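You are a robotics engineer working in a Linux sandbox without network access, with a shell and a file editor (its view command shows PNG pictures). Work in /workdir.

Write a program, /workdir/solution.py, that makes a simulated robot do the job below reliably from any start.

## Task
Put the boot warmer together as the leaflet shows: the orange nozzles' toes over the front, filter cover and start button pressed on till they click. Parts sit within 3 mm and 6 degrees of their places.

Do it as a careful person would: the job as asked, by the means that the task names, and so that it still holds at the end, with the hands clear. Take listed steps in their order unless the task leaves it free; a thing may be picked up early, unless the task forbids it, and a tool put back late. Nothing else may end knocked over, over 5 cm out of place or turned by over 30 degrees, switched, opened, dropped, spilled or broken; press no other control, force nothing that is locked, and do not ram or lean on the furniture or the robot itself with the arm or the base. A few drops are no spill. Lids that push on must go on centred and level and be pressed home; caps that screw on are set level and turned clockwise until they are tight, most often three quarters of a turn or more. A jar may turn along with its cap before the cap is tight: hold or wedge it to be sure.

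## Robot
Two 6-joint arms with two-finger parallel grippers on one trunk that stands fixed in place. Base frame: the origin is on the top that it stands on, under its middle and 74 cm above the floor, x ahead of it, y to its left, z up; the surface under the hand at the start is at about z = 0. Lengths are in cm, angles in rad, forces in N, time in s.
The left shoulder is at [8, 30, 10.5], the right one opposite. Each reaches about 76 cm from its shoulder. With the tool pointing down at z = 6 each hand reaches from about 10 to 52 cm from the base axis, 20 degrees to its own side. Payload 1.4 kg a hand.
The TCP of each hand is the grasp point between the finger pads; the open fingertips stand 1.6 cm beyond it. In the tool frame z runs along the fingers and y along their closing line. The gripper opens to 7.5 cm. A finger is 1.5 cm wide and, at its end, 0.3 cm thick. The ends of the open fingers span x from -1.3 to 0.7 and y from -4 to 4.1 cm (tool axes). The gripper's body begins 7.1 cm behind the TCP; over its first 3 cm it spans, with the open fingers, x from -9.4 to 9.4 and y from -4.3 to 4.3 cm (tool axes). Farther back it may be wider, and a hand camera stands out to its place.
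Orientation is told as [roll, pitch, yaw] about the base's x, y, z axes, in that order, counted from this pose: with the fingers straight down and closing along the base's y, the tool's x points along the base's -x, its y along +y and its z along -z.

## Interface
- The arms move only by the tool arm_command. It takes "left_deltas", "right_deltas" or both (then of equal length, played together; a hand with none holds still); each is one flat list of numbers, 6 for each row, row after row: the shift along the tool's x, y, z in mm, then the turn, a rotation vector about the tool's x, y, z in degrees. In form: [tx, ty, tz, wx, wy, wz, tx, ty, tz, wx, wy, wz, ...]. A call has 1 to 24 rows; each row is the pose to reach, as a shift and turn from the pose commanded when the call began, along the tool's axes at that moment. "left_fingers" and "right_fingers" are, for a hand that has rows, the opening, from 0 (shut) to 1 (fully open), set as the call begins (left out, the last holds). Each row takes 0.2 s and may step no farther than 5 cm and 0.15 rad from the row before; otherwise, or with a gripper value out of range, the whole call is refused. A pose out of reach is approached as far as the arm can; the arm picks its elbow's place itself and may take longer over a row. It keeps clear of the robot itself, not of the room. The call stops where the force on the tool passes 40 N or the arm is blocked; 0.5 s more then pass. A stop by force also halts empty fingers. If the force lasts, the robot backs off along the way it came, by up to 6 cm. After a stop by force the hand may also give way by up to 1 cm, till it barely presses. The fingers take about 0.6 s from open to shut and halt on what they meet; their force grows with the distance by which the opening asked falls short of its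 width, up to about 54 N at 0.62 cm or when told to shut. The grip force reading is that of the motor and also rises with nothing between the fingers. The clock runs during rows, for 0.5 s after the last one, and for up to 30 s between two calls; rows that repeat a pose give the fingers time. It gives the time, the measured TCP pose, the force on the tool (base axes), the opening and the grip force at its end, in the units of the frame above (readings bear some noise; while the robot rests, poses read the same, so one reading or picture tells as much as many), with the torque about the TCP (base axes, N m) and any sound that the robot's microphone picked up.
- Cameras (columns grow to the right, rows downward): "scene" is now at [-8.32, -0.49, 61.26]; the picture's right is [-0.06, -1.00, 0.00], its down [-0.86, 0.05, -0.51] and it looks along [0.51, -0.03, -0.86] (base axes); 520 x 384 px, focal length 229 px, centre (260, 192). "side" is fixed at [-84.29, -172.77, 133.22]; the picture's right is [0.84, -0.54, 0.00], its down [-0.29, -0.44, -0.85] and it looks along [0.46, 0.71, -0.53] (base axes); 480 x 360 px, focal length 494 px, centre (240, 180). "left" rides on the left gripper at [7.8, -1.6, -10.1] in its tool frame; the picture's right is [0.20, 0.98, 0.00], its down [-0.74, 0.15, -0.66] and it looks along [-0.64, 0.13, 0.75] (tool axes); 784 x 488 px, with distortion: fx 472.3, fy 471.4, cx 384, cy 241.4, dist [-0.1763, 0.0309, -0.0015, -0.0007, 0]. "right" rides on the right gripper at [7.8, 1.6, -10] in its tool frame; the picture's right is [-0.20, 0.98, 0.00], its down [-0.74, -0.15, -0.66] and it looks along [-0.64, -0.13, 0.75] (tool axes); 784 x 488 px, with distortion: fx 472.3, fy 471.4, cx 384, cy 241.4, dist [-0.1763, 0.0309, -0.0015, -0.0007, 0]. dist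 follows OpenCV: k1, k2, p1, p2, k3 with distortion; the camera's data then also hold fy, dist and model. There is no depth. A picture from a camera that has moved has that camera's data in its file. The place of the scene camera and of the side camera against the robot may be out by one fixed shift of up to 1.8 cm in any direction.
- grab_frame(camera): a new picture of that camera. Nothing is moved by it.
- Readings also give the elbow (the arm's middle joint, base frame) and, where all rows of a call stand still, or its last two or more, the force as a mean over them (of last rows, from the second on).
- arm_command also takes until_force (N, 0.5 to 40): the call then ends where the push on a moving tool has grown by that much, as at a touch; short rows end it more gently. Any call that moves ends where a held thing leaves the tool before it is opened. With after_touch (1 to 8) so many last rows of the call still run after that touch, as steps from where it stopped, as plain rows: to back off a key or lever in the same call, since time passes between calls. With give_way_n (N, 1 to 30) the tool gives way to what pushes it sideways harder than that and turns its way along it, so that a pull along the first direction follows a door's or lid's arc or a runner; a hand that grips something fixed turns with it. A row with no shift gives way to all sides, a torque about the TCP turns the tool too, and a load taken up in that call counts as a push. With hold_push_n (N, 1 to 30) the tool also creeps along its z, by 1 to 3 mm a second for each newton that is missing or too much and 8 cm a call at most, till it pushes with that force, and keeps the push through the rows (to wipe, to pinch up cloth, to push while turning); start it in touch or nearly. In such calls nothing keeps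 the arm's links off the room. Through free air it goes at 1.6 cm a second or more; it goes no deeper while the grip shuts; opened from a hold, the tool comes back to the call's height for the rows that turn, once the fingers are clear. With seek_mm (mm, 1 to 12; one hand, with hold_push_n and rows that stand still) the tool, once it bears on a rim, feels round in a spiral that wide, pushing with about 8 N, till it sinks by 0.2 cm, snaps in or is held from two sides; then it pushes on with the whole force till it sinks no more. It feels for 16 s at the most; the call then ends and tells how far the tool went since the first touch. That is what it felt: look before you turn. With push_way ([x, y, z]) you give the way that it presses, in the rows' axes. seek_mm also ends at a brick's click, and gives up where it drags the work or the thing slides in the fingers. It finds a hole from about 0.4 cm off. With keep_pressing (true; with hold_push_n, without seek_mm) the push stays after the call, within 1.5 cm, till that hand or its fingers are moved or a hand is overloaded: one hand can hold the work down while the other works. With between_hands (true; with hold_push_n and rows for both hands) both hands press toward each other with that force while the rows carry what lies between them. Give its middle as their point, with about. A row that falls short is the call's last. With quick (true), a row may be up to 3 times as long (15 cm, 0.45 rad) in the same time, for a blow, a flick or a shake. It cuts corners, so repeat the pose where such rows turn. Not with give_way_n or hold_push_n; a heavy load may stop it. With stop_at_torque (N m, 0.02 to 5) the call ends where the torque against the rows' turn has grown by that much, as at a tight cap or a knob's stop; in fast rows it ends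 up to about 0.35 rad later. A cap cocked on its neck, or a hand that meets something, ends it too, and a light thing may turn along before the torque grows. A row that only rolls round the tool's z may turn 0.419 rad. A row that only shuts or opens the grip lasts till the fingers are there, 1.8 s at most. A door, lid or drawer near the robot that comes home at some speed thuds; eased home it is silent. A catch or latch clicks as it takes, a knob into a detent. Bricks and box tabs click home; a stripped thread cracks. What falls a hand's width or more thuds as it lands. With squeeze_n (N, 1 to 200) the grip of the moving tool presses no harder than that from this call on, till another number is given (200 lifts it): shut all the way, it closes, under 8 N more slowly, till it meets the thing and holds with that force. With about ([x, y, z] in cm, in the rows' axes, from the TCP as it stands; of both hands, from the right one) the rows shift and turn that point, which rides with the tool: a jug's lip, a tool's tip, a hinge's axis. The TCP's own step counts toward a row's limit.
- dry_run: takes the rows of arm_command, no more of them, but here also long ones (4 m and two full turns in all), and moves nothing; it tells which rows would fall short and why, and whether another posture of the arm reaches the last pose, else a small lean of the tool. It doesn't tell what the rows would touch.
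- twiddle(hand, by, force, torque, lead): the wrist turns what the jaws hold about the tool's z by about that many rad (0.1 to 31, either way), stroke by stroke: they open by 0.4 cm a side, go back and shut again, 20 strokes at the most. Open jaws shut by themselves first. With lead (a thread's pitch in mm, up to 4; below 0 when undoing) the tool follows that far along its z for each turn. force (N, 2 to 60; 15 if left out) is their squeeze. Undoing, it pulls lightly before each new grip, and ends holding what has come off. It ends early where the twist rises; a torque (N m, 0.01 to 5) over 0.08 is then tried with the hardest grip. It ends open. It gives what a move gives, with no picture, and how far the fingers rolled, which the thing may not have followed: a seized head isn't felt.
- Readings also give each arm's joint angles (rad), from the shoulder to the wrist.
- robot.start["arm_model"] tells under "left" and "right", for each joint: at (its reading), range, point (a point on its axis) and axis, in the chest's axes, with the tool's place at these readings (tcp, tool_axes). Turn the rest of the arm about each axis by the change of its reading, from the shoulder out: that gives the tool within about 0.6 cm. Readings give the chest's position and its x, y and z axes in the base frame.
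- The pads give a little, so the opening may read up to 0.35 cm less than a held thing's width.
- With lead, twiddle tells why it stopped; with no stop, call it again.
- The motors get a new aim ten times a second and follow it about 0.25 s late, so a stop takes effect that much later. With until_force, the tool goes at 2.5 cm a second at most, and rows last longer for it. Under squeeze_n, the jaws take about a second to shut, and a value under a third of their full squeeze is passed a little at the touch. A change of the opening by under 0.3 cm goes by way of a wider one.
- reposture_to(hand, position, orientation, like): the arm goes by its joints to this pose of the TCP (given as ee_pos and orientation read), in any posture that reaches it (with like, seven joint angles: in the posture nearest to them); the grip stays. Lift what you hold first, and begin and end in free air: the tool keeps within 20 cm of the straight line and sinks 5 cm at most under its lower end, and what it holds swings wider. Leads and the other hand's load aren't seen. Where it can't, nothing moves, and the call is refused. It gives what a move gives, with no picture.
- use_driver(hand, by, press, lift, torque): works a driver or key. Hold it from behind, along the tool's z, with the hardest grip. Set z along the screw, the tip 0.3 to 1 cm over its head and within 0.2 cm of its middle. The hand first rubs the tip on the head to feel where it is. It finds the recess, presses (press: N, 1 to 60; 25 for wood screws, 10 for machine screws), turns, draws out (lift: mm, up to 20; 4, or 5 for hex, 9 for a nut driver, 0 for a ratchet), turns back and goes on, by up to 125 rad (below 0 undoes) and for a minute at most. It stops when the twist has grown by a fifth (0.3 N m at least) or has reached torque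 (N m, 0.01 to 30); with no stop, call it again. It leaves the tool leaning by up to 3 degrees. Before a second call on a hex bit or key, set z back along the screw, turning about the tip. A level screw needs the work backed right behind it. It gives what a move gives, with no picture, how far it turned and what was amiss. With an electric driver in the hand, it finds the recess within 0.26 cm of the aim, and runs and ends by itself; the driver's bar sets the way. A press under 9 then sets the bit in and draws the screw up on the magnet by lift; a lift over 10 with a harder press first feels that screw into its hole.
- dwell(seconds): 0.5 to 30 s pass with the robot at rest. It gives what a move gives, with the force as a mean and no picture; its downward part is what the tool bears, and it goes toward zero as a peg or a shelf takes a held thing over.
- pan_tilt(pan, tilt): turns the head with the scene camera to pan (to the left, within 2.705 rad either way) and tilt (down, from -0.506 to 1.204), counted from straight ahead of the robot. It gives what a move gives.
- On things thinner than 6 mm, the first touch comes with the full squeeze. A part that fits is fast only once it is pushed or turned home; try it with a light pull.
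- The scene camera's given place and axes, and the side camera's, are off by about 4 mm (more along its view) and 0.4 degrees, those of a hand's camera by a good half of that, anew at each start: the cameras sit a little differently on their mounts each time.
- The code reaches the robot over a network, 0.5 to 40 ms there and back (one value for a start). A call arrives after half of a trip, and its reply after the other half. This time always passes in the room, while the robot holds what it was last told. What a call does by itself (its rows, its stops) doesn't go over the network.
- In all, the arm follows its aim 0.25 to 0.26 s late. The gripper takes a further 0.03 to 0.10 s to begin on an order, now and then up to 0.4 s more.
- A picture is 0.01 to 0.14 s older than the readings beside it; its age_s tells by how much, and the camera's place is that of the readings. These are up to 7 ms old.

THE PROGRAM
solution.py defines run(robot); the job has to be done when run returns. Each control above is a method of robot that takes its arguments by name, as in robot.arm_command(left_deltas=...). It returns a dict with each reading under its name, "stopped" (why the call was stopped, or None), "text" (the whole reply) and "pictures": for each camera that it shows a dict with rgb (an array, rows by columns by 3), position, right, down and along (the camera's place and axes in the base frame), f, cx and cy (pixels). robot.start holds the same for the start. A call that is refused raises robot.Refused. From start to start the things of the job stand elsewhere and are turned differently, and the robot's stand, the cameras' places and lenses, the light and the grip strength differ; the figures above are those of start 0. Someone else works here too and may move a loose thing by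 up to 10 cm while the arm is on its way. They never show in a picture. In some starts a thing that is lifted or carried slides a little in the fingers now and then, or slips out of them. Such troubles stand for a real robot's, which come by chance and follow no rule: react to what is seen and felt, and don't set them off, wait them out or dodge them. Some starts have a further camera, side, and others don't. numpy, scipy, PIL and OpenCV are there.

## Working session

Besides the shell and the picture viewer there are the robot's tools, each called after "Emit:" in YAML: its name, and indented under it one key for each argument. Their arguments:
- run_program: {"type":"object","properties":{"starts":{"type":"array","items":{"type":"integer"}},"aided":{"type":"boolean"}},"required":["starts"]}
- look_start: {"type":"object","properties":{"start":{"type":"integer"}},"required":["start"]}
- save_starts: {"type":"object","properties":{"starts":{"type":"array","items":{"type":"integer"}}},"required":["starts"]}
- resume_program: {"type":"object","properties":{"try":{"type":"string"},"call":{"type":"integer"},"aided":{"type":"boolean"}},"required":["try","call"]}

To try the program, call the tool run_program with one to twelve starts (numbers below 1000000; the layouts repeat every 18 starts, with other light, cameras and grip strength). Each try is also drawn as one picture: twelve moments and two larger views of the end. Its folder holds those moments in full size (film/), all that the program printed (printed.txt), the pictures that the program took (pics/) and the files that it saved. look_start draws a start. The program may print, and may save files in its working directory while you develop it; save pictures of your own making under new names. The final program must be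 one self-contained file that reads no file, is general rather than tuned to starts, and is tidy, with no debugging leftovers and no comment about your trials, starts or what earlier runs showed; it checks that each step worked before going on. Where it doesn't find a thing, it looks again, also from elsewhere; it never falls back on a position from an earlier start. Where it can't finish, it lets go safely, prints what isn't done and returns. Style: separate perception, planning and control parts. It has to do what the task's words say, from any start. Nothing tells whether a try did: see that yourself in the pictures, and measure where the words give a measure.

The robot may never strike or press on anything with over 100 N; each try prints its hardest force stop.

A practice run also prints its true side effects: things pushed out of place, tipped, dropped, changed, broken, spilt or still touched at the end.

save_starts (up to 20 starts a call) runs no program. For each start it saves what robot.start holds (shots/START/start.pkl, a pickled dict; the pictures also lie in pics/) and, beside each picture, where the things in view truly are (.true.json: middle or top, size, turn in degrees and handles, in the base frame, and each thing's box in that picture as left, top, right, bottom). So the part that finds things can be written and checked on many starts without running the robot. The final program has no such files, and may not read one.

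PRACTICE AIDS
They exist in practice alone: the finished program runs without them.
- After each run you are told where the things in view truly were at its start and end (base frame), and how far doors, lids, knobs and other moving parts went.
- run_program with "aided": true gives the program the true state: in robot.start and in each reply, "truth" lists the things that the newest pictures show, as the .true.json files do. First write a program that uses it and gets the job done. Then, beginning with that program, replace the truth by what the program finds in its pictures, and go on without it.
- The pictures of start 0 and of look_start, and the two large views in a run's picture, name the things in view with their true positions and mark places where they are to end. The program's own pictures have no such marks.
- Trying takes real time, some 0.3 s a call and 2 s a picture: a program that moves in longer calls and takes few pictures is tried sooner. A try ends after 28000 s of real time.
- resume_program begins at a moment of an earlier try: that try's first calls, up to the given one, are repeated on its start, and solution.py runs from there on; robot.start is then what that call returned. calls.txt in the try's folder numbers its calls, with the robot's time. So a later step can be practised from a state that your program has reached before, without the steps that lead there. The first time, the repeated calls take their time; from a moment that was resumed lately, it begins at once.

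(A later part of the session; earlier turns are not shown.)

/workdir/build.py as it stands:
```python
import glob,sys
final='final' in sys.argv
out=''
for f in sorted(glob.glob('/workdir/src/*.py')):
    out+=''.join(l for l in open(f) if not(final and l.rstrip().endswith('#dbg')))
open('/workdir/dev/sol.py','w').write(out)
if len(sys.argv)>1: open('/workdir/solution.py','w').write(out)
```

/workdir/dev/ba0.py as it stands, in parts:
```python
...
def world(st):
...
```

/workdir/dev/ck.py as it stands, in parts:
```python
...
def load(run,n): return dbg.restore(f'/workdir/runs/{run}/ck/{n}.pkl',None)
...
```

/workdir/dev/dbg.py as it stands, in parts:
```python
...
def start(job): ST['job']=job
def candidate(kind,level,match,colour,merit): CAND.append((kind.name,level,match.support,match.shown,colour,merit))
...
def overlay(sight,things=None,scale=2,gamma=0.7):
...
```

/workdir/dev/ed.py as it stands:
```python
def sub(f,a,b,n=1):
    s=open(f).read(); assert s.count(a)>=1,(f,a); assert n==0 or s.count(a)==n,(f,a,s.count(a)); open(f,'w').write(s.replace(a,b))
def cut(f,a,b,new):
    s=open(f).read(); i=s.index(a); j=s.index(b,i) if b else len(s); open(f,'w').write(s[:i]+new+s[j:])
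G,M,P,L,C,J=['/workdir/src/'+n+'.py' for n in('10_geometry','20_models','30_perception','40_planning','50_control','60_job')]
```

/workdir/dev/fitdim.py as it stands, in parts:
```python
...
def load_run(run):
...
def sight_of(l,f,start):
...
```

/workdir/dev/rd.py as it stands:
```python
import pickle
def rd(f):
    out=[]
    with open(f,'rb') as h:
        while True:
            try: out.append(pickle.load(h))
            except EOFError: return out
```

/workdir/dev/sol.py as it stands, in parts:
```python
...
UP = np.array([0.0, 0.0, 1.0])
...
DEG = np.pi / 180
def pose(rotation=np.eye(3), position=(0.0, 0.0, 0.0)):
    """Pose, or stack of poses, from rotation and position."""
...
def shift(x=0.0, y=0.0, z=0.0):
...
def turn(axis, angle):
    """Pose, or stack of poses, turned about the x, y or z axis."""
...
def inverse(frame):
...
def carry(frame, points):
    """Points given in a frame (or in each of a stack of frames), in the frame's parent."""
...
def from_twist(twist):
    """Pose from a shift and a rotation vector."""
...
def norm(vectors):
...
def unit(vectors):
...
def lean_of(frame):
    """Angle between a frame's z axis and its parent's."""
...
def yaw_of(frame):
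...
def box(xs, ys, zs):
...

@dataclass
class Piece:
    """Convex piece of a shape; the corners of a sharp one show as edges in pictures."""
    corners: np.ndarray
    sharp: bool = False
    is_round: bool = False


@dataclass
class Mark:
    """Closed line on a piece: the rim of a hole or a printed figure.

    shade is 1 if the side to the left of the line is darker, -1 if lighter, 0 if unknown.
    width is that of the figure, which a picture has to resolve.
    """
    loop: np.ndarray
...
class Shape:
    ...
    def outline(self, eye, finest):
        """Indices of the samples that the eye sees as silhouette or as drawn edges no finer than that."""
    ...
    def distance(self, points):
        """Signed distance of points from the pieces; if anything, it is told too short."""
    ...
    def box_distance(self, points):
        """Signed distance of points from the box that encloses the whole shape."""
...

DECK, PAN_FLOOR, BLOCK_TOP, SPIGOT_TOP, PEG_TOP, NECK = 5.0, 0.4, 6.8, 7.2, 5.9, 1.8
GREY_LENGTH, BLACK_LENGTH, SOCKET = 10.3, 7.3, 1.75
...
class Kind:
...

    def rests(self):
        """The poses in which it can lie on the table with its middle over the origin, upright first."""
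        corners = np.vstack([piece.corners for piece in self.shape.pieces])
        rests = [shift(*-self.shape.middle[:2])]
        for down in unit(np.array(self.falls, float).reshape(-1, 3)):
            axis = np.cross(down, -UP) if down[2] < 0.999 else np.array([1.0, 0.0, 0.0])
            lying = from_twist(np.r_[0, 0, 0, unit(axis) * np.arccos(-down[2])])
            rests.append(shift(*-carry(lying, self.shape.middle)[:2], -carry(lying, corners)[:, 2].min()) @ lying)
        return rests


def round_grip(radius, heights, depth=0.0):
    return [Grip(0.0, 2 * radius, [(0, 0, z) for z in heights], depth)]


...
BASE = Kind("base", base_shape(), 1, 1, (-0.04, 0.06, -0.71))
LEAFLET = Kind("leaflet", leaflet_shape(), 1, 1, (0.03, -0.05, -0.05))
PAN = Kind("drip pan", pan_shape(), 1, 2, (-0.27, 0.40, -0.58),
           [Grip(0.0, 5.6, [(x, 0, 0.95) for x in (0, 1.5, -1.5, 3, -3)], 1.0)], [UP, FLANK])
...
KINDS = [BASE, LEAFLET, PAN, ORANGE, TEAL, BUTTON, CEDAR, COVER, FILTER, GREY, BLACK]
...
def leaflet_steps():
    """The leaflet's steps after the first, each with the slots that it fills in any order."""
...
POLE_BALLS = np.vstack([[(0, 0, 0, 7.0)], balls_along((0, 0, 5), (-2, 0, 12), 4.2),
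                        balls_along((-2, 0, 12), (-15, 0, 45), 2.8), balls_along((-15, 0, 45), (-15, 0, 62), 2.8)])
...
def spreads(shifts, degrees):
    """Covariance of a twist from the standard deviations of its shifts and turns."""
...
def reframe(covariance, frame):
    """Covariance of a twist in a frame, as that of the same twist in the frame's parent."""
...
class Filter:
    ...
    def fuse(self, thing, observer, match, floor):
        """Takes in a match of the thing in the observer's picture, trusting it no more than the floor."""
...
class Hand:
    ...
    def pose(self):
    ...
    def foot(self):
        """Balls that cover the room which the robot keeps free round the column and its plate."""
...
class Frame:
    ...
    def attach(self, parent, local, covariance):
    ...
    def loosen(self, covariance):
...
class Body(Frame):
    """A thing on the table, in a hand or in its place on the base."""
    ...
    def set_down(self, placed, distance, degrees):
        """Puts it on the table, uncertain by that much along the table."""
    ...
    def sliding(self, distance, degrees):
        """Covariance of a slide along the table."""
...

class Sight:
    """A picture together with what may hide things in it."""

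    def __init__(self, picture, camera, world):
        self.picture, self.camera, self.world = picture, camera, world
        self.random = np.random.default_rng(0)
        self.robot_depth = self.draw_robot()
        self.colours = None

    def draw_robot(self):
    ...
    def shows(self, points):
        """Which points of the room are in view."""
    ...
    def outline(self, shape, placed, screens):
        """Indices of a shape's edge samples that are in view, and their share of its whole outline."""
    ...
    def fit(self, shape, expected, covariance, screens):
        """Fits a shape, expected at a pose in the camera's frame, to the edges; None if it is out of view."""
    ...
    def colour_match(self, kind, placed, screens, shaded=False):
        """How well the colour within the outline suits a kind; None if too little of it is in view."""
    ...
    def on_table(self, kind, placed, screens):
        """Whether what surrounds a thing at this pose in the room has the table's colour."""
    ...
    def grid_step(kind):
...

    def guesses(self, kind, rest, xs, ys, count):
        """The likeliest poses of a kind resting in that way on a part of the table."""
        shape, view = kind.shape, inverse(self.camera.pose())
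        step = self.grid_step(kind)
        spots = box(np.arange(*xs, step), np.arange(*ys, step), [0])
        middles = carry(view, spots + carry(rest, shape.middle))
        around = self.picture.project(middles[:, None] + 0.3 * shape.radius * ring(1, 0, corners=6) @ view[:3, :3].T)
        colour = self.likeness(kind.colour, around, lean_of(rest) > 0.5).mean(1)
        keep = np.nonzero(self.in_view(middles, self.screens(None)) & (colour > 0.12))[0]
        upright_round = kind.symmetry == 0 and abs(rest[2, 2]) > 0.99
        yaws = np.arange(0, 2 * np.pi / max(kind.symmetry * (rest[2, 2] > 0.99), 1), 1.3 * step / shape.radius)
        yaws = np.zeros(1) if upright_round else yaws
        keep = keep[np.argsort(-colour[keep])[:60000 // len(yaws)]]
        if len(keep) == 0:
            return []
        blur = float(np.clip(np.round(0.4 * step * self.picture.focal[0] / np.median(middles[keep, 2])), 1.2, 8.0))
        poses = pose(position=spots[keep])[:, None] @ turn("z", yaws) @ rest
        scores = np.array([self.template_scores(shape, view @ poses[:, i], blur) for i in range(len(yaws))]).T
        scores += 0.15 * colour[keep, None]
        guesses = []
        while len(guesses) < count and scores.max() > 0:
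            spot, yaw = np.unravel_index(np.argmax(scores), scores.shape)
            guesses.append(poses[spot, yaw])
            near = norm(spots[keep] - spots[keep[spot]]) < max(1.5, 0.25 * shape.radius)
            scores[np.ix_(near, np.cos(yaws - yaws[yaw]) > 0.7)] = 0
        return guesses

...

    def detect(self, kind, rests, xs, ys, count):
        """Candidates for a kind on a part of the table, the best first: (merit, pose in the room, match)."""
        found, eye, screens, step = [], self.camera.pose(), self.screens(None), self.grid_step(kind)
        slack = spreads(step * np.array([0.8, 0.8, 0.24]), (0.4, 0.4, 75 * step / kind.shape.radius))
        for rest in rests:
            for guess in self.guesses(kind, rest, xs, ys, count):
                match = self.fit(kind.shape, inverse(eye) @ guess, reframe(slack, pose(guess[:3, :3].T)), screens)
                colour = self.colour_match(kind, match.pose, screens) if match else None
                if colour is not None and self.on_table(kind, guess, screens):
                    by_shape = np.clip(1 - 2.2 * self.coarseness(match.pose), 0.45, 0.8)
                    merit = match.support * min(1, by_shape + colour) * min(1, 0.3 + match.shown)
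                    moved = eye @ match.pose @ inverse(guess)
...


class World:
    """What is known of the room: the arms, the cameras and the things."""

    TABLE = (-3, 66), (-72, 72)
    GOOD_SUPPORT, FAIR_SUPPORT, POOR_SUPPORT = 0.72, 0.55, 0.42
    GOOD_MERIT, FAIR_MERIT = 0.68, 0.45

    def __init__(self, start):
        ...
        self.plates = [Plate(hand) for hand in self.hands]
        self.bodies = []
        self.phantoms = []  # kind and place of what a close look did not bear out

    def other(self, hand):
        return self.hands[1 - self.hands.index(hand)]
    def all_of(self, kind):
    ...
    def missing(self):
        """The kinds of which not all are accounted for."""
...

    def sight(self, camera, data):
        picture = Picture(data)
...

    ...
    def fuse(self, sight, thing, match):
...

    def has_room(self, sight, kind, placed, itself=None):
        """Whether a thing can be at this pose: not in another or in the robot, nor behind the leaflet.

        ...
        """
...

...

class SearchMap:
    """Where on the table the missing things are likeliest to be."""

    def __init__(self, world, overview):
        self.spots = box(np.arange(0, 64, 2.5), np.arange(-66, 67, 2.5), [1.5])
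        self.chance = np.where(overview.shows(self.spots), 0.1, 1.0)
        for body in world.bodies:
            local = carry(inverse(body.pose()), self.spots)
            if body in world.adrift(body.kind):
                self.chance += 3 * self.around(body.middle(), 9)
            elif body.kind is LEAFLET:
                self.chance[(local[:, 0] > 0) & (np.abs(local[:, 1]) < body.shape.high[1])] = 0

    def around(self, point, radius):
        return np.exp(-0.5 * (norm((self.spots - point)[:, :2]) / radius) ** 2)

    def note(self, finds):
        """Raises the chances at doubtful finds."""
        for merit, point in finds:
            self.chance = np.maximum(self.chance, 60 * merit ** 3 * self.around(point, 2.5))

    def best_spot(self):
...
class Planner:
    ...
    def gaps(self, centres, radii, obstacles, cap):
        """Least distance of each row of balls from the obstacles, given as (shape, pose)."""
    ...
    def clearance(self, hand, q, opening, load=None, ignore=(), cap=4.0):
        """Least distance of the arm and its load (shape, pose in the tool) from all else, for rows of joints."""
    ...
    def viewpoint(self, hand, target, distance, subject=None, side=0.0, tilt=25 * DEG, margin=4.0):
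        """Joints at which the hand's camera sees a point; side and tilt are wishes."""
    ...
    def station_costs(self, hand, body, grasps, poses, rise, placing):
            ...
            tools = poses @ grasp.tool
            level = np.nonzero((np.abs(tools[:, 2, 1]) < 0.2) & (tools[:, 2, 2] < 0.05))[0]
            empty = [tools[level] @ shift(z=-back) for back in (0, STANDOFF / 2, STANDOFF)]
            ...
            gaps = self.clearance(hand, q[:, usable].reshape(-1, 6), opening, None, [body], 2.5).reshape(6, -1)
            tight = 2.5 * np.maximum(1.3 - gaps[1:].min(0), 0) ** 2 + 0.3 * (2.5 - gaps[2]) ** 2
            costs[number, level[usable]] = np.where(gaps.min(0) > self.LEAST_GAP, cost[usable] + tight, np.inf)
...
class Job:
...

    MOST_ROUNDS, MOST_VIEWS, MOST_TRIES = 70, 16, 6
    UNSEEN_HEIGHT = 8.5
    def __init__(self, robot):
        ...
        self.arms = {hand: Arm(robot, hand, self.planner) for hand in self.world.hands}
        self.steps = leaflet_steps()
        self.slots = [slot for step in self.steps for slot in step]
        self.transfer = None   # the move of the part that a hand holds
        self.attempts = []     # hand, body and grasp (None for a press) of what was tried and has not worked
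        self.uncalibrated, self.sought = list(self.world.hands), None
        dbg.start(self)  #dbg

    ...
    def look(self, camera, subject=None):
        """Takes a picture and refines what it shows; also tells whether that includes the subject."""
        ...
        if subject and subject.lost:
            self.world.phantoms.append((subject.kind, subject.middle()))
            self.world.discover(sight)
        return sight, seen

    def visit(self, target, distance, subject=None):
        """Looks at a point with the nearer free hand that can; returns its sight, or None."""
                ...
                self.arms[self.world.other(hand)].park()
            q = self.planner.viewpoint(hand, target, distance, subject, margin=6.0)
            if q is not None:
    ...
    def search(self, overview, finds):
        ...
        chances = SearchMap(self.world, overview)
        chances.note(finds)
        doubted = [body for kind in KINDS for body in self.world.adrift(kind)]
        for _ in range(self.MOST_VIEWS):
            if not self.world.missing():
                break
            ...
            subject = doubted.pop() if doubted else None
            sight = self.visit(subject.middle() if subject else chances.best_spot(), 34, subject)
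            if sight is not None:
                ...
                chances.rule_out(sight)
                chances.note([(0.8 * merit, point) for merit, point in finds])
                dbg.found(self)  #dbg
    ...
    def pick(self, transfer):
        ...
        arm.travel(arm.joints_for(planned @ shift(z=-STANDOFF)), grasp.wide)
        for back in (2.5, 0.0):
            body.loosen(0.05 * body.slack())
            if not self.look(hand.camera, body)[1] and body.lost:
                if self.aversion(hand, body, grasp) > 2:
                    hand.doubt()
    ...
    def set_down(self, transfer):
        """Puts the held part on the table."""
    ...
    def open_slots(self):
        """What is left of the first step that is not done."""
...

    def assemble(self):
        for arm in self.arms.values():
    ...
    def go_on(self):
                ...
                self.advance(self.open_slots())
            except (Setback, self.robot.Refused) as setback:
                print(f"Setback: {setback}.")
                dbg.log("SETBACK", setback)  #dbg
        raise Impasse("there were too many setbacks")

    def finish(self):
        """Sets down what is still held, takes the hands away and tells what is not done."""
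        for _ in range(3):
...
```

View /workdir/v/a.jpg

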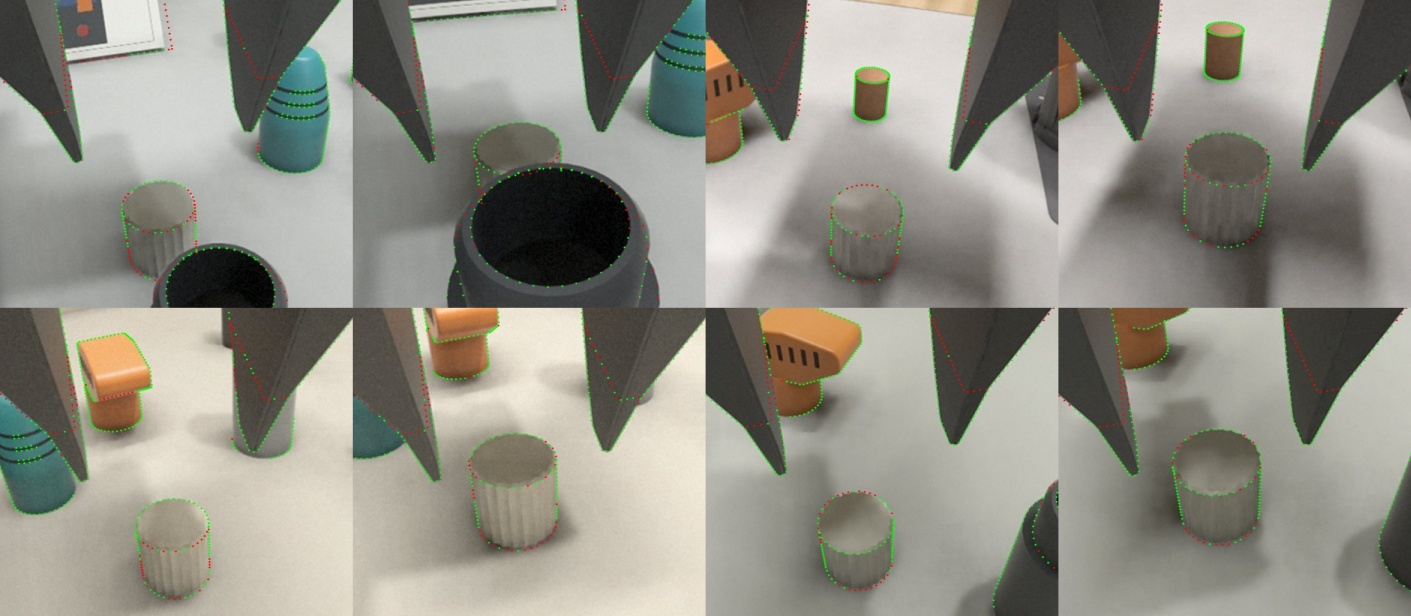

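```bash
cd /workdir; cp -r src dev/src_ctx6; cd dev; python3 - <<'E'
from ed import *
# models: rests with leaning variants
cut(M,'    def rests(self):','\n\ndef round_grip','''    def rests(self, propped=False):
        """The poses in which it can lie with its middle over the origin, upright first; propped, it may also lean."""
        corners = np.vstack([piece.corners for piece in self.shape.pieces])
        leans = [(np.sin(lean * DEG), 0, -np.cos(lean * DEG)) for lean in (30, 60, 120) if propped]
        rests = [shift(*-self.shape.middle[:2])]
        for down in unit(np.array(self.falls + leans, float).reshape(-1, 3)):
            axis = np.cross(down, -UP) if down[2] < 0.999 else np.array([1.0, 0.0, 0.0])
            lying = from_twist(np.r_[0, 0, 0, unit(axis) * np.arccos(-down[2])])
            rests.append(shift(*-carry(lying, self.shape.middle)[:2], -carry(lying, corners)[:, 2].min()) @ lying)
        return rests
''')
sub(P,'''    def guesses(self, kind, rest, xs, ys, count):
        """The likeliest poses of a kind resting in that way on a part of the table."""
        shape, view = kind.shape, inverse(self.camera.pose())
        step = self.grid_step(kind)
        spots = box(np.arange(*xs, step), np.arange(*ys, step), [0])
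''','''    def guesses(self, kind, rest, spots, count):
        """The likeliest poses of a kind that rests in that way on one of the spots."""
        shape, view, step = kind.shape, inverse(self.camera.pose()), self.grid_step(kind)
''')
cut(P,'    def detect(self, kind, rests, xs, ys, count):','\n\nclass World:','''    def rate(self, kind, guess, slack, screens):
        """Fits a kind near a pose in the room, with a slack along the room's axes; returns the merit and the match."""
        slack = reframe(slack, pose(guess[:3, :3].T, kind.shape.middle))
        match = self.fit(kind.shape, inverse(self.camera.pose()) @ guess, slack, screens)
        colour = self.colour_match(kind, match.pose, screens) if match else None
        if colour is None:
            return 0.0, None
        by_shape = np.clip(1 - 2.2 * self.coarseness(match.pose), 0.45, 0.8)
        dbg.candidate(kind, guess, match, colour, match.support * min(1, by_shape + colour) * min(1, 0.3 + match.shown))  #dbg
        return match.support * min(1, by_shape + colour) * min(1, 0.3 + match.shown), match

    def find_on_table(self, kind, rests):
        """Candidates for a kind that rests on the table in one of these ways."""
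        finds, screens, step = [], self.screens(None), self.grid_step(kind)
        spots = box(*(np.arange(*span, step) for span in TABLE), [0])
        slack = spreads(step * np.array([0.8, 0.8, 0.24]), (0.4, 0.4, 75 * step / kind.shape.radius))
        for rest in rests:
            for guess in self.guesses(kind, rest, spots, 4 + 3 * kind.count):
                merit, match = self.rate(kind, guess, slack, screens)
                if match and self.on_table(kind, guess, screens):
                    found = self.camera.pose() @ match.pose
                    level = turn("z", yaw_of(found @ inverse(guess))) @ guess
                    level[:2, 3] = found[:2, 3]
                    finds.append(Find(kind, merit, level, match))
        return finds

    def find_on_base(self, kind, seats):
        """Candidates for a kind that has fallen on the base, against it or into one of the seats."""
        base, screens, step = self.world.base, self.screens(None), self.grid_step(kind)
        spots = box(np.arange(-19, 19, step), np.arange(-13, 13, step), [0])
        spots[:, 2] = np.where((np.abs(spots) < BASE.shape.high + 1).all(1), DECK + 0.8, 0.5)
        guesses = [guess for rest in kind.rests(propped=True) for guess in self.guesses(kind, rest, carry(base.pose(), spots), 3)]
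        guesses += [base.pose() @ seat @ shift(z=height) for seat in seats for height in (0, 1.5)]
        slack = spreads((0.7, 0.7, 1.2), (10, 10, 75 * step / kind.shape.radius))
        rated = [self.rate(kind, guess, slack, screens) for guess in guesses]
        return [Find(kind, merit, self.camera.pose() @ match.pose, match, base) for merit, match in rated if match]
''')
sub(P,'''class Sight:
''','''@dataclass
class Find:
    """Something in a picture that may be a missing thing."""
    kind: Kind
    merit: float
    pose: np.ndarray   # in the room
    match: Match
    base: Body = None  # given if it lies on that rather than on the table

    def middle(self):
        return carry(self.pose, self.kind.shape.middle)


class Sight:
''')
sub(P,'''    TABLE = (-3, 66), (-72, 72)
''','')
sub(M,'''DECK, PAN_FLOOR,''','''TABLE = (-3, 66), (-72, 72)
DECK, PAN_FLOOR,''')
cut(P,'    def has_room(self','class SearchMap:','''    def has_room(self, sight, kind, placed, itself=None, on_base=False):
        """Whether a thing can be at this pose: not in another or in line with it, in the robot or behind the leaflet.

        The head's camera is not believed where a close look has found nothing.
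        """
        skin, middle, eye = carry(placed, kind.shape.skin), carry(placed, kind.shape.middle), sight.camera.pose()[:3, 3]
        if sight.camera is self.scene_camera and any(what is kind and norm(spot - middle) < 1.5 for what, spot in self.phantoms):
            return False
        balls = np.vstack([POLE_BALLS[:1]] + [hand.foot() for hand in self.hands])
        if (norm(skin[:, None] - balls[:, :3]) < balls[:, 3] - 2).any():
            return False
        for leaflet in self.all_of(LEAFLET):
            x, y, z = carry(inverse(leaflet.pose()), skin).T
            if ((x > 0.5 + z) & (np.abs(y) < leaflet.shape.high[1])).any():
                return False
        others = [body for body in self.bodies if body.located and body.kind is not LEAFLET
                  and (itself is None or itself not in (body, body.parent))]
        if any(body.kind is kind and norm(np.cross(unit(middle - eye), body.middle() - eye)) < 1.5 for body in others):
            return False
        cores = [(body.shape, carry(inverse(body.pose()), (skin + middle) / 2)) for body in others]
        if on_base:
            return all(shape.distance(core).mean() > -0.3 for shape, core in cores)
        return all(shape.box_distance(core).min() > 0 for shape, core in cores)

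    def admits(self, sight, find):
        return find.kind in self.missing() and self.has_room(sight, find.kind, find.pose, on_base=find.base is not None)

    def discover(self, sight, caution=0.45):
        """Looks through a picture for what is missing, and returns the doubtful finds.

        What was seen before may have fallen over, or on the base. The coarser a find's pixels,
        the more caution asks of it.
        """
        for kinds in ([BASE], [LEAFLET, PAN], KINDS[3:], KINDS[2:]):
            finds = []
            for kind in filter(kinds.__contains__, self.missing()):
                finds += sight.find_on_table(kind, kind.rests() if self.adrift(kind) else kind.rests()[:1])
                if kind.grips and self.adrift(kind) and self.base.located and sight.camera is not self.scene_camera:
                    finds += sight.find_on_base(kind, [slot.seat for slot in self.slots if slot.kind is kind and not slot.part])
            for find in sorted(finds, key=lambda find: -find.merit + 0.05 * (find.base is not None)):
                coarseness = sight.coarseness(find.match.pose) * min(1, 6 / find.kind.shape.radius)
                if find.merit > self.GOOD_MERIT + caution * coarseness and self.admits(sight, find):
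                    self.adopt(sight, find)
        return [find for find in finds if find.merit > self.FAIR_MERIT and self.admits(sight, find)]

    def adopt(self, sight, find):
        if self.adrift(find.kind):
            body = min(self.adrift(find.kind), key=lambda body: norm(body.middle() - find.middle()))
        else:
            body = Body(find.kind, self.estimator)
            self.bodies.append(body)
        body.set_down(find.pose, 3.0, 10)
        if find.base:
            body.attach(find.base, inverse(find.base.pose()) @ find.pose, spreads(3.0, 10))
        self.fuse(sight, body, find.match)
        doubt = sight.coarseness(find.match.pose) + 2 * (1 - find.match.support * find.match.shown)
        body.loosen(body.slack() if find.base else body.sliding(doubt, 20 * doubt / find.kind.shape.radius))


''')
cut(P,'class SearchMap:','    def around(','''class SearchMap:
    """Where on the table or on the base the missing things are likeliest to be."""

    def __init__(self, world, overview):
        self.spots = box(np.arange(0, 64, 2.5), np.arange(-66, 67, 2.5), [1.5])
        self.chance = np.where(overview.shows(self.spots), 0.1, 1.0)
        adrift = [body for kind in KINDS for body in world.adrift(kind)]
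        for body in world.bodies:
            local = carry(inverse(body.pose()), self.spots)
            if body in adrift:
                self.chance += 3 * self.around(body.middle(), 9)
            elif body.kind is LEAFLET:
                self.chance[(local[:, 0] > 0) & (np.abs(local[:, 1]) < body.shape.high[1])] = 0
            elif body.kind is BASE:
                deck = body.shape.box_distance(local) < 0.5
                self.spots[deck, 2] = DECK + 2.5
                self.chance[deck] = (self.chance[deck] + 1) * bool(adrift)

''')
sub(P,'''    def note(self, finds):
        """Raises the chances at doubtful finds."""
        for merit, point in finds:
            self.chance = np.maximum(self.chance, 60 * merit ** 3 * self.around(point, 2.5))
''','''    def note(self, finds, weight):
        """Raises the chances at doubtful finds."""
        for find in finds:
            self.chance = np.maximum(self.chance, weight * find.merit ** 3 * self.around(find.middle(), 2.5))
''')
sub(P,'''        self.bodies = []
        self.phantoms''','''        self.bodies = []
        self.steps = leaflet_steps()
        self.slots = [slot for step in self.steps for slot in step]
        self.phantoms''')
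sub(J,'''        self.steps = leaflet_steps()
        self.slots = [slot for step in self.steps for slot in step]
''','''        self.steps, self.slots = self.world.steps, self.world.slots
''')
sub(J,'chances.note(finds)','chances.note(finds, 60)')
sub(J,'chances.note([(0.8 * merit, point) for merit, point in finds])','chances.note(finds, 30)')
sub(J,'''    def visit(self, target, distance, subject=None):''','''    def visit(self, target, distance, subject=None, side=0.0):''')
sub(J,'self.planner.viewpoint(hand, target, distance, subject, margin=6.0)','self.planner.viewpoint(hand, target, distance, subject, side, margin=6.0)')
sub(J,'''        for _ in range(self.MOST_VIEWS):
            if not self.world.missing():''','''        for side in np.resize([0, 0, 40, -40], self.MOST_VIEWS) * DEG:
            if not self.world.missing():''')
sub(J,'chances.best_spot(), 34, subject)','chances.best_spot(), 34, subject, side)')
sub(J,'''        for back in (2.5, 0.0):
            body.loosen(0.05 * body.slack())
            if not self.look(hand.camera, body)[1] and body.lost:
''','''        seen = False
        for back in (2.5, 0.0):
            body.loosen(0.05 * body.slack())
            seen |= self.look(hand.camera, body)[1]
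            if not seen and back == 0:
                self.world.give_up(body)
            if body.lost:
''')
sub(J,'''            self.world.phantoms.append((subject.kind, subject.middle()))
''','''            self.world.give_up(subject)
''')
sub(P,'''    def sight(self, camera, data):''','''    def give_up(self, body):
        """Takes it that a close look has not borne a body out."""
        body.lost = True
        self.phantoms.append((body.kind, body.middle()))

    def sight(self, camera, data):''')
sub(L,'''            level = np.nonzero((np.abs(tools[:, 2, 1]) < 0.2) & (tools[:, 2, 2] < 0.05))[0]''','''            level = np.nonzero((np.abs(tools[:, 2, 1]) < (0.6 if body.kind.symmetry else 0.2)) & (tools[:, 2, 2] < 0.05))[0]''')
sub(L,'''            tight = 2.5 *''','''            if not placing:
                gaps[0] = np.minimum(gaps[0], self.clearance(hand, q[0, usable], grasp.width, None, [body], 0.5))
            tight = 2.5 *''')
E
cd ..; python3 build.py; sed -n 1,40p dev/fitdim.py; cat dev/t_det.py
```

```text
"""fit shape parameters on stored looks"""
import sys,os,json,glob; sys.path.insert(0,'/workdir/dev'); os.environ['NOSAVE']='1'
import numpy as np, pickle, cv2, sol, dbg
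from sol import *
from rd import rd
from PIL import Image
np.set_printoptions(suppress=True,linewidth=200,precision=3)
def load_run(run):
    L=rd(run+'/looks.pkl'); P=sorted((f for f in glob.glob(run+'/pics/*.png') if not os.path.basename(f).startswith('000')),key=lambda f:int(os.path.basename(f).split('_')[0]))
    assert len(L)==len(P),(len(L),len(P))
    return L,P
def data_of(f):
    d=json.load(open(f[:-4]+'.json')); d['rgb']=np.array(Image.open(f).convert('RGB')); return d
def sight_of(l,f,start):
    W=World(start)
    for h,(q,e,o,p,c) in zip(W.hands,l['hands']): h.q,h.errors,h.opening,h.camera.local=q,e,o,c
    for n,p,lost in l['bodies']:
        b=Body(next(k for k in KINDS if k.name==n),W.estimator); b.local=p; b.lost=lost; W.bodies.append(b)
    cam=W.scene_camera if l['cam']=='scene' else W.hands[l['cam']=='right'].camera
    if l['cam']=='scene': cam.local=l['eye']
    return W,Sight(Picture(data_of(f)),cam,W)
def resid(s,shape,placed,screens,cov=spreads(0.15,1.0)):
    m=s.fit(shape,placed,cov,screens)
    if m is None: return None,None,None
    sm,_=s.outline(shape,m.pose,screens); u,n,L=s.trace(shape,m.pose,sm); o,c=s.picture.nearest_edges(u,n,shape.shade[sm],1.5)
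    return m,(np.minimum(o*o,2.0**2)*(c>0.014)+4*(c<=0.014))@L/L.sum(),(sm,u,n,o,c)
import sol,pickle,cv2,numpy as np,time,sys,dbg
from sol import *
sys.path.insert(0,'..')
from truth import things
NAME={'boot warmer base':BASE,'drip pan':PAN,'long grey tube':GREY,'short black tube':BLACK,'orange boot nozzle':ORANGE,'teal glove nozzle':TEAL,'air filter':FILTER,'cedar cartridge':CEDAR,'filter cover':COVER,'start button':BUTTON}
def truth_poses(T):
    out=[]
    for t in T:
        if t['name'] not in NAME: continue
        k=NAME[t['name']];P=shift(t['centre'][0],t['centre'][1],0)@turn('z',t['yaw']*DEG)
        if k is ORANGE: P=P@shift(y=1.3)
        out.append((k,P))
    return out
if __name__=='__main__':
    ALL=[]
    for s in map(int,sys.argv[1:]):
        d=pickle.load(open(f'../shots/{s}/start.pkl','rb')); W=World(d); t=time.time(); dbg.CAND.clear()
        S=W.sight(W.scene_camera,d['pictures']['scene']); dbg.TRACK.clear(); W.see_robot(S); W.discover(S)
        T=truth_poses(things(s)); out=[' '.join(dbg.TRACK),str(np.round(W.base.pose()[:2,3]-T[0][1][:2,3],1))]
        for b in W.bodies:
            if b.kind is LEAFLET: out.append(f'L{np.round(b.pose()[:2,3])}'); continue
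            e=[(norm(P[:2,3]-b.pose()[:2,3]),np.degrees(yaw_of(inverse(P)@b.pose()))) for k,P in T if k is b.kind]
            e,a=min(e) if e else (99,0)
            if b.kind.symmetry: a=(a+180/b.kind.symmetry)%(360/b.kind.symmetry)-180/b.kind.symmetry
            else: a=0
            if e>2 or abs(a)>8: out.append(f'BAD {b.kind.name} {np.round(b.pose()[:2,3])} {e:.1f} {a:.0f}')
        print(s,f'{time.time()-t:.1f}s',len(W.bodies),out,'missing',''.join(k.name[:3]+' ' for k in W.missing()))
        for n,P,su,sh,c,m in dbg.CAND:
            ok=any(k.name==n and norm(Q[:2,3]-P[:2,3])<2.4 and (k.symmetry==0 or np.cos(k.symmetry*yaw_of(inverse(Q)@P))>.9) for k,Q in T)
            ALL.append((s,n,ok,su,sh,c,m,P[:2,3]))
    pickle.dump(ALL,open('cand.pkl','wb'))
```

```bash
cd /workdir/dev; cat > t_onb.py <<'E'
from fitdim import *
dbg.LOG[0]=open('/dev/null','w')
import time
run='/workdir/runs/'+sys.argv[1]; start=pickle.load(open('/workdir/shots/0/start.pkl','rb'))
L,P=load_run(run); n=0
for l,f in zip(L,P):
    if l['cam']=='scene' or not any(lost for _,_,lost in l['bodies']): continue
    W,s=sight_of(l,f,start)
    if s.outline(BASE.shape,inverse(s.camera.pose())@W.base.pose(),s.screens(W.base))[1]<0.15: continue
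    for b in [b for b in W.bodies if b.lost and b.kind.grips]:
        t=time.time(); F=s.find_on_base(b.kind,[sl.seat for sl in W.slots if sl.kind is b.kind]); F.sort(key=lambda f:-f.merit)
        T=l['truth']; T=T.get('things') if isinstance(T,dict) else T
        tr=[(t['centre'],t.get('tilt')) for t in T if dbg.NAME.get(t['name'])==b.kind.name]
        print(l['n'],b.kind.name,f'{time.time()-t:.1f}s',tr,[(round(f.merit,2),np.round(f.middle(),1).tolist(),round(np.degrees(lean_of(f.pose))),W.admits(s,f)) for f in F[:3]])
    n+=1
    if n>=int(sys.argv[2]): break
E
(for r in 145 147 148 ; do echo $r; python3 t_onb.py 020_start$r 5; done) > /tmp/o1 2>&1 &
for r in 150 152 153; do echo $r; python3 t_onb.py 020_start$r 5; done > /tmp/o2 2>&1; wait; cat /tmp/o1 /tmp/o2
```

```text
145
13 drip pan 3.2s [([31.9, 15.9, 8.0], 0)] [(np.float64(0.85), [32.2, 16.0, 7.9], 0, True), (np.float64(0.85), [32.2, 16.0, 7.9], 0, True), (np.float64(0.67), [32.0, 16.0, 7.9], 7, True)]
15 drip pan 2.7s [([31.9, 15.9, 8.0], 0)] [(np.float64(0.55), [32.1, 16.1, 7.7], 1, True), (np.float64(0.53), [21.4, 22.1, 4.7], 87, True), (np.float64(0.52), [24.8, 14.8, 11.2], 39, True)]
18 drip pan 2.9s [([31.9, 15.9, 8.0], 0)] [(np.float64(0.8), [32.7, 16.1, 7.5], 1, True), (np.float64(0.63), [49.8, 3.3, 4.9], 26, False), (np.float64(0.61), [33.2, 16.2, 7.1], 6, True)]
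19 drip pan 2.9s [([31.9, 15.9, 8.0], 0)] [(np.float64(0.9), [32.1, 16.1, 7.9], 1, True), (0.71, [21.5, 13.4, 11.2], 24, True), (np.float64(0.67), [19.3, 13.0, 12.4], 25, True)]
147
11 drip pan 3.4s [([24.5, -0.7, 5.8], 0)] [(np.float64(0.65), [25.0, -1.0, 5.4], 179, True), (0.64, [33.8, -2.8, 4.4], 80, True), (np.float64(0.58), [16.4, 8.5, 18.9], 127, True)]
16 drip pan 2.6s [([24.5, -0.7, 5.8], 0)] [(0.47, [31.5, -9.0, 9.6], 46, True), (np.float64(0.46), [31.2, -3.5, 6.0], 175, True), (np.float64(0.43), [37.6, -6.6, 6.3], 174, True)]
148
14 drip pan 3.3s [([40.9, 6.1, 7.1], 29)] [(0.67, [49.8, 1.4, 5.8], 23, False), (np.float64(0.66), [42.4, 5.8, 5.7], 160, True), (np.float64(0.64), [40.6, -0.8, 6.9], 29, True)]
16 drip pan 3.0s [([40.9, 6.1, 7.1], 29)] [(np.float64(0.57), [40.5, 4.4, 7.1], 155, True), (np.float64(0.54), [40.7, 4.6, 6.9], 158, True), (np.float64(0.52), [49.2, -11.1, 6.6], 35, False)]
150
19 air filter 1.7s [([21.3, -7.1, 8.4], 0)] [(0.48, [26.9, 4.4, 10.1], 118, True), (0.47, [28.4, 6.5, 8.1], 118, True), (0.47, [27.1, 4.4, 9.8], 62, True)]
22 air filter 1.9s [([21.3, -7.1, 8.4], 0)] [(np.float64(0.81), [21.3, -7.3, 8.3], 2, True), (np.float64(0.81), [21.3, -7.2, 8.4], 2, True), (np.float64(0.72), [21.9, -10.0, 7.1], 3, True)]
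26 air filter 1.6s [([21.3, -7.1, 8.4], 0)] [(0.51, [25.9, 15.6, 7.9], 29, True), (0.51, [25.9, 15.6, 7.9], 29, True), (np.float64(0.5), [23.3, 18.3, 9.4], 4, True)]
33 teal nozzle 1.2s [([37.5, 40.4, 3.4], 0), ([40.5, -5.9, 6.4], 0)] [(0.51, [35.9, 21.0, 5.6], 50, True), (0.51, [35.7, 20.4, 5.8], 50, True), (0.5, [36.7, 19.7, 3.1], 88, True)]
33 air filter 0.9s [([21.3, -7.1, 8.4], 0)] [(0.65, [31.8, 17.9, 2.1], 4, True), (0.63, [31.9, 16.9, 2.2], 5, True), (0.59, [31.3, 19.9, 2.0], 4, True)]
33 grey tube 1.5s [([61.3, 41.6, 5.2], 0), ([33.1, 52.9, 5.2], 0), ([51.8, -32.8, 5.2], 0), ([40.8, 1.1, 5.2], 0)] [(0.44, [29.6, 4.8, 3.0], 64, True), (0.43, [30.8, 13.0, 4.5], 82, True), (0.42, [29.6, 2.4, 3.2], 63, True)]
38 teal nozzle 1.0s [([37.5, 40.4, 3.4], 0), ([38.7, -9.3, 3.4], 0)] [(0.51, [28.4, 18.8, 10.0], 87, False), (0.4, [28.1, 18.3, 9.8], 74, True), (0.38, [29.0, 18.1, 10.2], 90, False)]
38 air filter 1.8s [([21.3, -7.1, 8.4], 0)] [(0.88, [21.5, -6.8, 8.1], 1, True), (0.85, [21.5, -6.8, 8.1], 1, True), (0.83, [21.5, -6.8, 8.0], 1, True)]
152
11 drip pan 3.3s [([23.8, 3.7, 8.0], 0)] [(np.float64(0.72), [23.9, 3.7, 7.9], 0, True), (np.float64(0.66), [20.1, 2.1, 6.1], 92, True), (np.float64(0.62), [18.8, 13.7, 7.4], 90, True)]
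14 drip pan 2.8s [([23.8, 3.7, 8.0], 0)] [(np.float64(0.66), [23.8, 3.7, 7.9], 0, True), (np.float64(0.65), [23.8, 4.1, 7.2], 177, True), (np.float64(0.61), [23.8, 4.1, 7.2], 174, True)]
18 drip pan 2.9s [([23.8, 3.7, 8.0], 0)] [(np.float64(0.77), [25.0, 4.5, 6.8], 6, True), (np.float64(0.76), [25.0, 4.5, 6.8], 6, True), (np.float64(0.61), [26.2, -2.7, 6.3], 6, True)]
19 drip pan 2.7s [([23.8, 3.7, 8.0], 0)] [(0.53, [30.4, 3.5, 7.0], 18, True), (np.float64(0.5), [23.9, 3.7, 7.9], 0, True), (np.float64(0.5), [23.9, 3.7, 7.9], 0, True)]
153
13 drip pan 3.5s [([34.7, -13.4, 6.9], 26)] [(0.63, [38.4, -25.5, 7.6], 25, True), (np.float64(0.6), [35.0, -13.3, 6.7], 29, True), (np.float64(0.53), [28.2, -10.6, 12.5], 24, True)]
15 drip pan 3.0s [([34.7, -13.4, 6.9], 26)] [(np.float64(0.77), [34.7, -13.4, 6.8], 25, True), (np.float64(0.62), [34.8, -12.6, 6.5], 161, True), (np.float64(0.61), [34.8, -12.7, 6.4], 162, True)]
19 drip pan 3.0s [([34.7, -13.4, 6.9], 26)] [(np.float64(0.64), [34.8, -12.5, 6.7], 168, True), (np.float64(0.63), [34.8, -12.5, 6.7], 167, True), (0.62, [37.6, -11.2, 10.2], 81, True)]
```

```bash
cd /workdir/dev; python3 t_det.py 0 1 2 3 4 5 6 7 8 > /tmp/o1 2>&1 & python3 t_det.py 9 10 11 12 13 14 15 16 17 > /tmp/o2 2>&1; wait; cat /tmp/o1 /tmp/o2 | cut -c1-200
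```

```text
0 6.2s 12 ['fing:0.98/0.6 fing:0.97/0.6', '[ 0.2 -0.2]', 'L[ 54. -13.]'] missing ora fil gre bla 
1 5.2s 10 ['fing:0.99/0.6 fing:0.97/0.6', '[0.1 0.2]', 'L[55. 11.]'] missing ora tea sta gre bla 
2 5.4s 12 ['fing:0.98/0.6 fing:0.97/0.6', '[-0.  0.]', 'L[55.  6.]'] missing ced fil gre bla 
3 5.1s 13 ['fing:0.97/0.6 fing:0.95/0.6', '[0.1 0.2]', 'L[55.  2.]'] missing ora sta gre bla 
4 5.6s 11 ['fing:0.96/0.6 fing:0.95/0.6', '[0.2 0.1]', 'L[55.  3.]'] missing ora sta gre bla 
5 6.5s 12 ['fing:0.96/0.6 fing:0.98/0.5', '[ 0.1 -0.2]', 'L[ 55. -15.]'] missing ora ced fil gre bla 
6 5.6s 10 ['fing:0.99/0.6 fing:0.92/0.6', '[ 0.1 -0.1]', 'L[54. -7.]'] missing tea sta air gre bla 
7 5.6s 12 ['fing:0.96/0.5 fing:0.96/0.6', '[0. 0.]', 'L[55.  7.]'] missing ora tea sta gre bla 
8 5.8s 11 ['fing:0.99/0.7 fing:0.97/0.7', '[0. 0.]', 'L[54. -4.]'] missing ora tea sta fil bla 
9 5.8s 11 ['fing:0.91/0.7 fing:0.98/0.6', '[0.2 0.1]', 'L[ 50. -16.]'] missing ced fil gre bla 
10 5.5s 13 ['fing:0.98/0.6 fing:0.96/0.5', '[0.1 0.1]', 'L[53. 20.]'] missing ora tea sta gre 
11 4.8s 13 ['fing:0.98/0.6 fing:0.98/0.5', '[0.1 0.1]', 'L[55. -6.]'] missing ced gre 
12 5.0s 15 ['fing:0.99/0.6 fing:0.95/0.7', '[0.1 0. ]', 'L[56. 16.]'] missing ora bla 
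13 5.8s 10 ['fing:0.95/0.5 fing:0.97/0.6', '[0.1 0. ]', 'L[51. -6.]'] missing sta ced fil gre bla 
14 5.8s 13 ['fing:0.96/0.7 fing:0.96/0.7', '[0.1 0. ]', 'L[50. -8.]'] missing ced fil gre 
15 6.4s 10 ['fing:0.93/0.6 fing:0.96/0.7', '[ 0.2 -0. ]', 'L[ 55. -12.]'] missing ora ced fil air gre bla 
16 5.6s 12 ['fing:0.94/0.5 fing:0.95/0.5', '[ 0.2 -0.2]', 'L[ 55. -25.]'] missing ced air gre bla 
17 5.7s 12 ['fing:0.97/0.7 fing:0.98/0.6', '[ 0.2 -0.1]', 'L[ 55. -10.]'] missing ced fil gre bla 
```

```bash
cd /workdir/dev; python3 - <<'E'
from ed import *
cut(P,'        guesses = [guess for rest in kind.rests(propped=True)','\n\nclass World:','''        slack = spreads((0.7, 0.7, 1.2), (10, 10, 75 * step / kind.shape.radius))
        rated = [self.rate(kind, guess, slack, screens) for rest in kind.rests(propped=True)
                 for guess in self.guesses(kind, rest, carry(base.pose(), spots), 3)]
        rated += [self.rate(kind, base.pose() @ seat @ shift(z=height), share * slack, screens)
                  for seat in seats for height, share in ((0, 0.02), (1, 0.3), (2, 1.0))]
        placed = [(merit, self.camera.pose() @ match.pose, match) for merit, match in rated if match]
        return [Find(kind, merit - 0.03 - 0.02 * lean_of(found), found, match, base) for merit, found, match in placed]
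''')
sub(P,'''        """Candidates for a kind that has fallen on the base, against it or into one of the seats."""''','''        """Candidates for a kind that has fallen on the base, against it or into one of the seats.

        With so many poses to choose from, a chance match is likelier, so their merit is marked down.
        """''')
sub(P,'key=lambda find: -find.merit + 0.05 * (find.base is not None)','key=lambda find: -find.merit')
sub(J,'''            except (Setback, self.robot.Refused) as setback:
                print(f"Setback: {setback}.")
                dbg.log("SETBACK", setback)  #dbg
        raise''','''            except (Setback, self.robot.Refused) as setback:
                print(f"Setback: {setback}.")
                dbg.log("SETBACK", setback)  #dbg
            except Impasse as impasse:
                dbg.log("IMPASSE", impasse)  #dbg
                self.reconsider(impasse)
        raise''')
sub(J,'''    def assemble(self):''','''    def reconsider(self, impasse):
        """Doubts the poses of the parts that are due, and has them sought anew, before giving up."""
        self.impasses += 1
        if self.impasses > self.MOST_IMPASSES:
            raise impasse
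        for body in self.world.bodies:
            body.lost |= not body.seated and any(slot.kind is body.kind for slot in self.open_slots())
        self.sought = None

    def assemble(self):''')
sub(J,'MOST_ROUNDS, MOST_VIEWS, MOST_TRIES = 70, 16, 6','MOST_ROUNDS, MOST_VIEWS, MOST_TRIES, MOST_IMPASSES = 70, 16, 6, 2')
sub(J,'''        self.uncalibrated, self.sought = list(self.world.hands), None
''','''        self.uncalibrated, self.sought, self.impasses = list(self.world.hands), None, 0
''')
E
cd ..; python3 build.py; cd dev; (for r in 147 148 ; do echo $r; python3 t_onb.py 020_start$r 5; done) 2>&1 | sed 's/np.float64//g'; cat /workdir/build.py
```

```text
147
11 drip pan 3.7s [([24.5, -0.7, 5.8], 0)] [((0.58), [33.8, -2.8, 4.4], 80, True), ((0.55), [25.0, -1.0, 5.4], 179, True), ((0.5), [16.4, 8.5, 18.9], 127, True)]
16 drip pan 2.9s [([24.5, -0.7, 5.8], 0)] [((0.42), [31.5, -9.0, 9.6], 46, True), ((0.37), [31.2, -3.5, 6.0], 175, True), ((0.34), [30.2, -4.3, 8.2], 86, True)]
148
14 drip pan 3.9s [([40.9, 6.1, 7.1], 29)] [((0.63), [49.8, 1.4, 5.8], 23, False), ((0.6), [40.6, -0.8, 6.9], 29, True), ((0.57), [42.4, 5.8, 5.7], 160, True)]
16 drip pan 3.2s [([40.9, 6.1, 7.1], 29)] [((0.49), [40.5, 4.4, 7.1], 155, True), ((0.47), [49.2, -11.1, 6.6], 35, False), ((0.45), [40.7, 4.6, 6.9], 158, True)]
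import glob,sys
final='final' in sys.argv
out=''
for f in sorted(glob.glob('/workdir/src/*.py')):
    out+=''.join(l for l in open(f) if not(final and l.rstrip().endswith('#dbg')))
open('/workdir/dev/sol.py','w').write(out)
if len(sys.argv)>1: open('/workdir/solution.py','w').write(out)
```

```bash
cd /workdir/dev; cat > t_x.py <<'E'
from fitdim import *
dbg.LOG[0]=open('/dev/null','w')
start=pickle.load(open('/workdir/shots/0/start.pkl','rb')); ims=[]
for run,n in (('020_start147',11),('020_start148',14)):
    L,P=load_run('/workdir/runs/'+run)
    W,s=sight_of(L[n],P[n],start); b=W.all_of(PAN)[0]
    g=W.base.pose()@W.slots[0].seat; dbg.CAND.clear()
    print(s.rate(PAN,g,spreads(0.1,1),s.screens(None))[0],dbg.CAND[-1][2:])
    b.local=g; b.lost=False
    ims.append(dbg.overlay(s,scale=1))
cv2.imwrite('../v/a.jpg',np.hstack(ims))
E
python3 t_x.py
```

```text
0.330347624743083 (0.5413891270448098, np.float64(0.3101851851851852), np.float64(0.671805924401254), np.float64(0.330347624743083))
0.3828634462384491 (0.5927268453618366, np.float64(0.34593572778827975), np.float64(0.4374160165893259), np.float64(0.3828634462384491))
```

View /workdir/v/a.jpg

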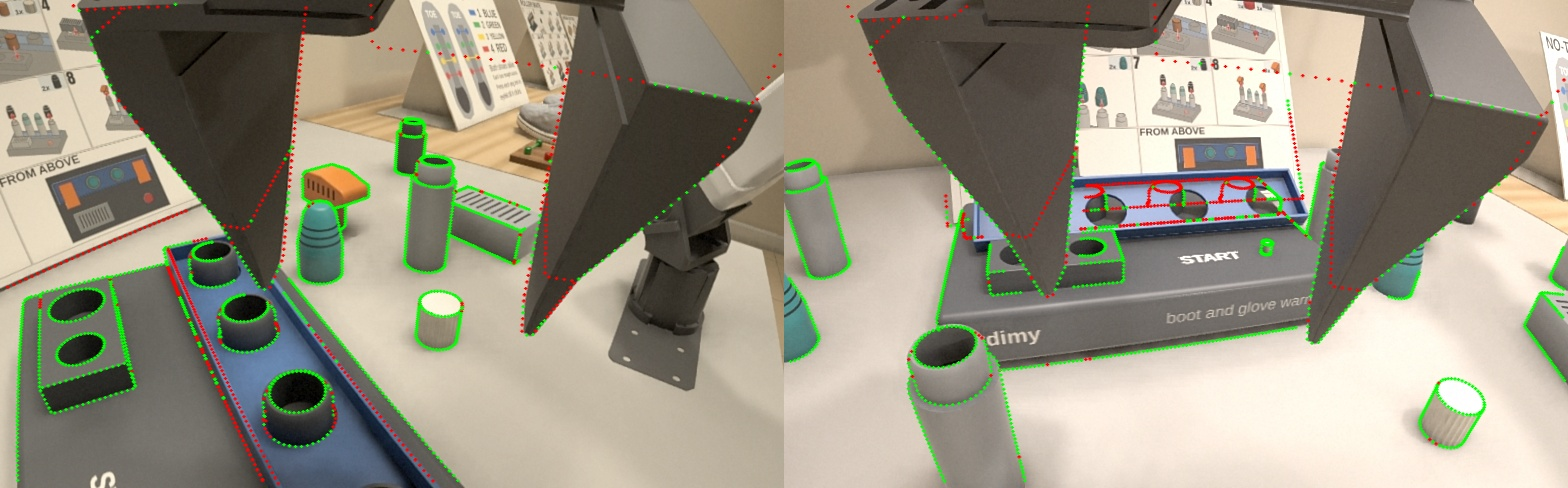

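```bash
cd /workdir; python3 build.py dev; echo '{"lift":0,"hover":0.2,"most":3,"side":2.0,"seed":5}' > dev/faults.json
```

```text
(no output)
```

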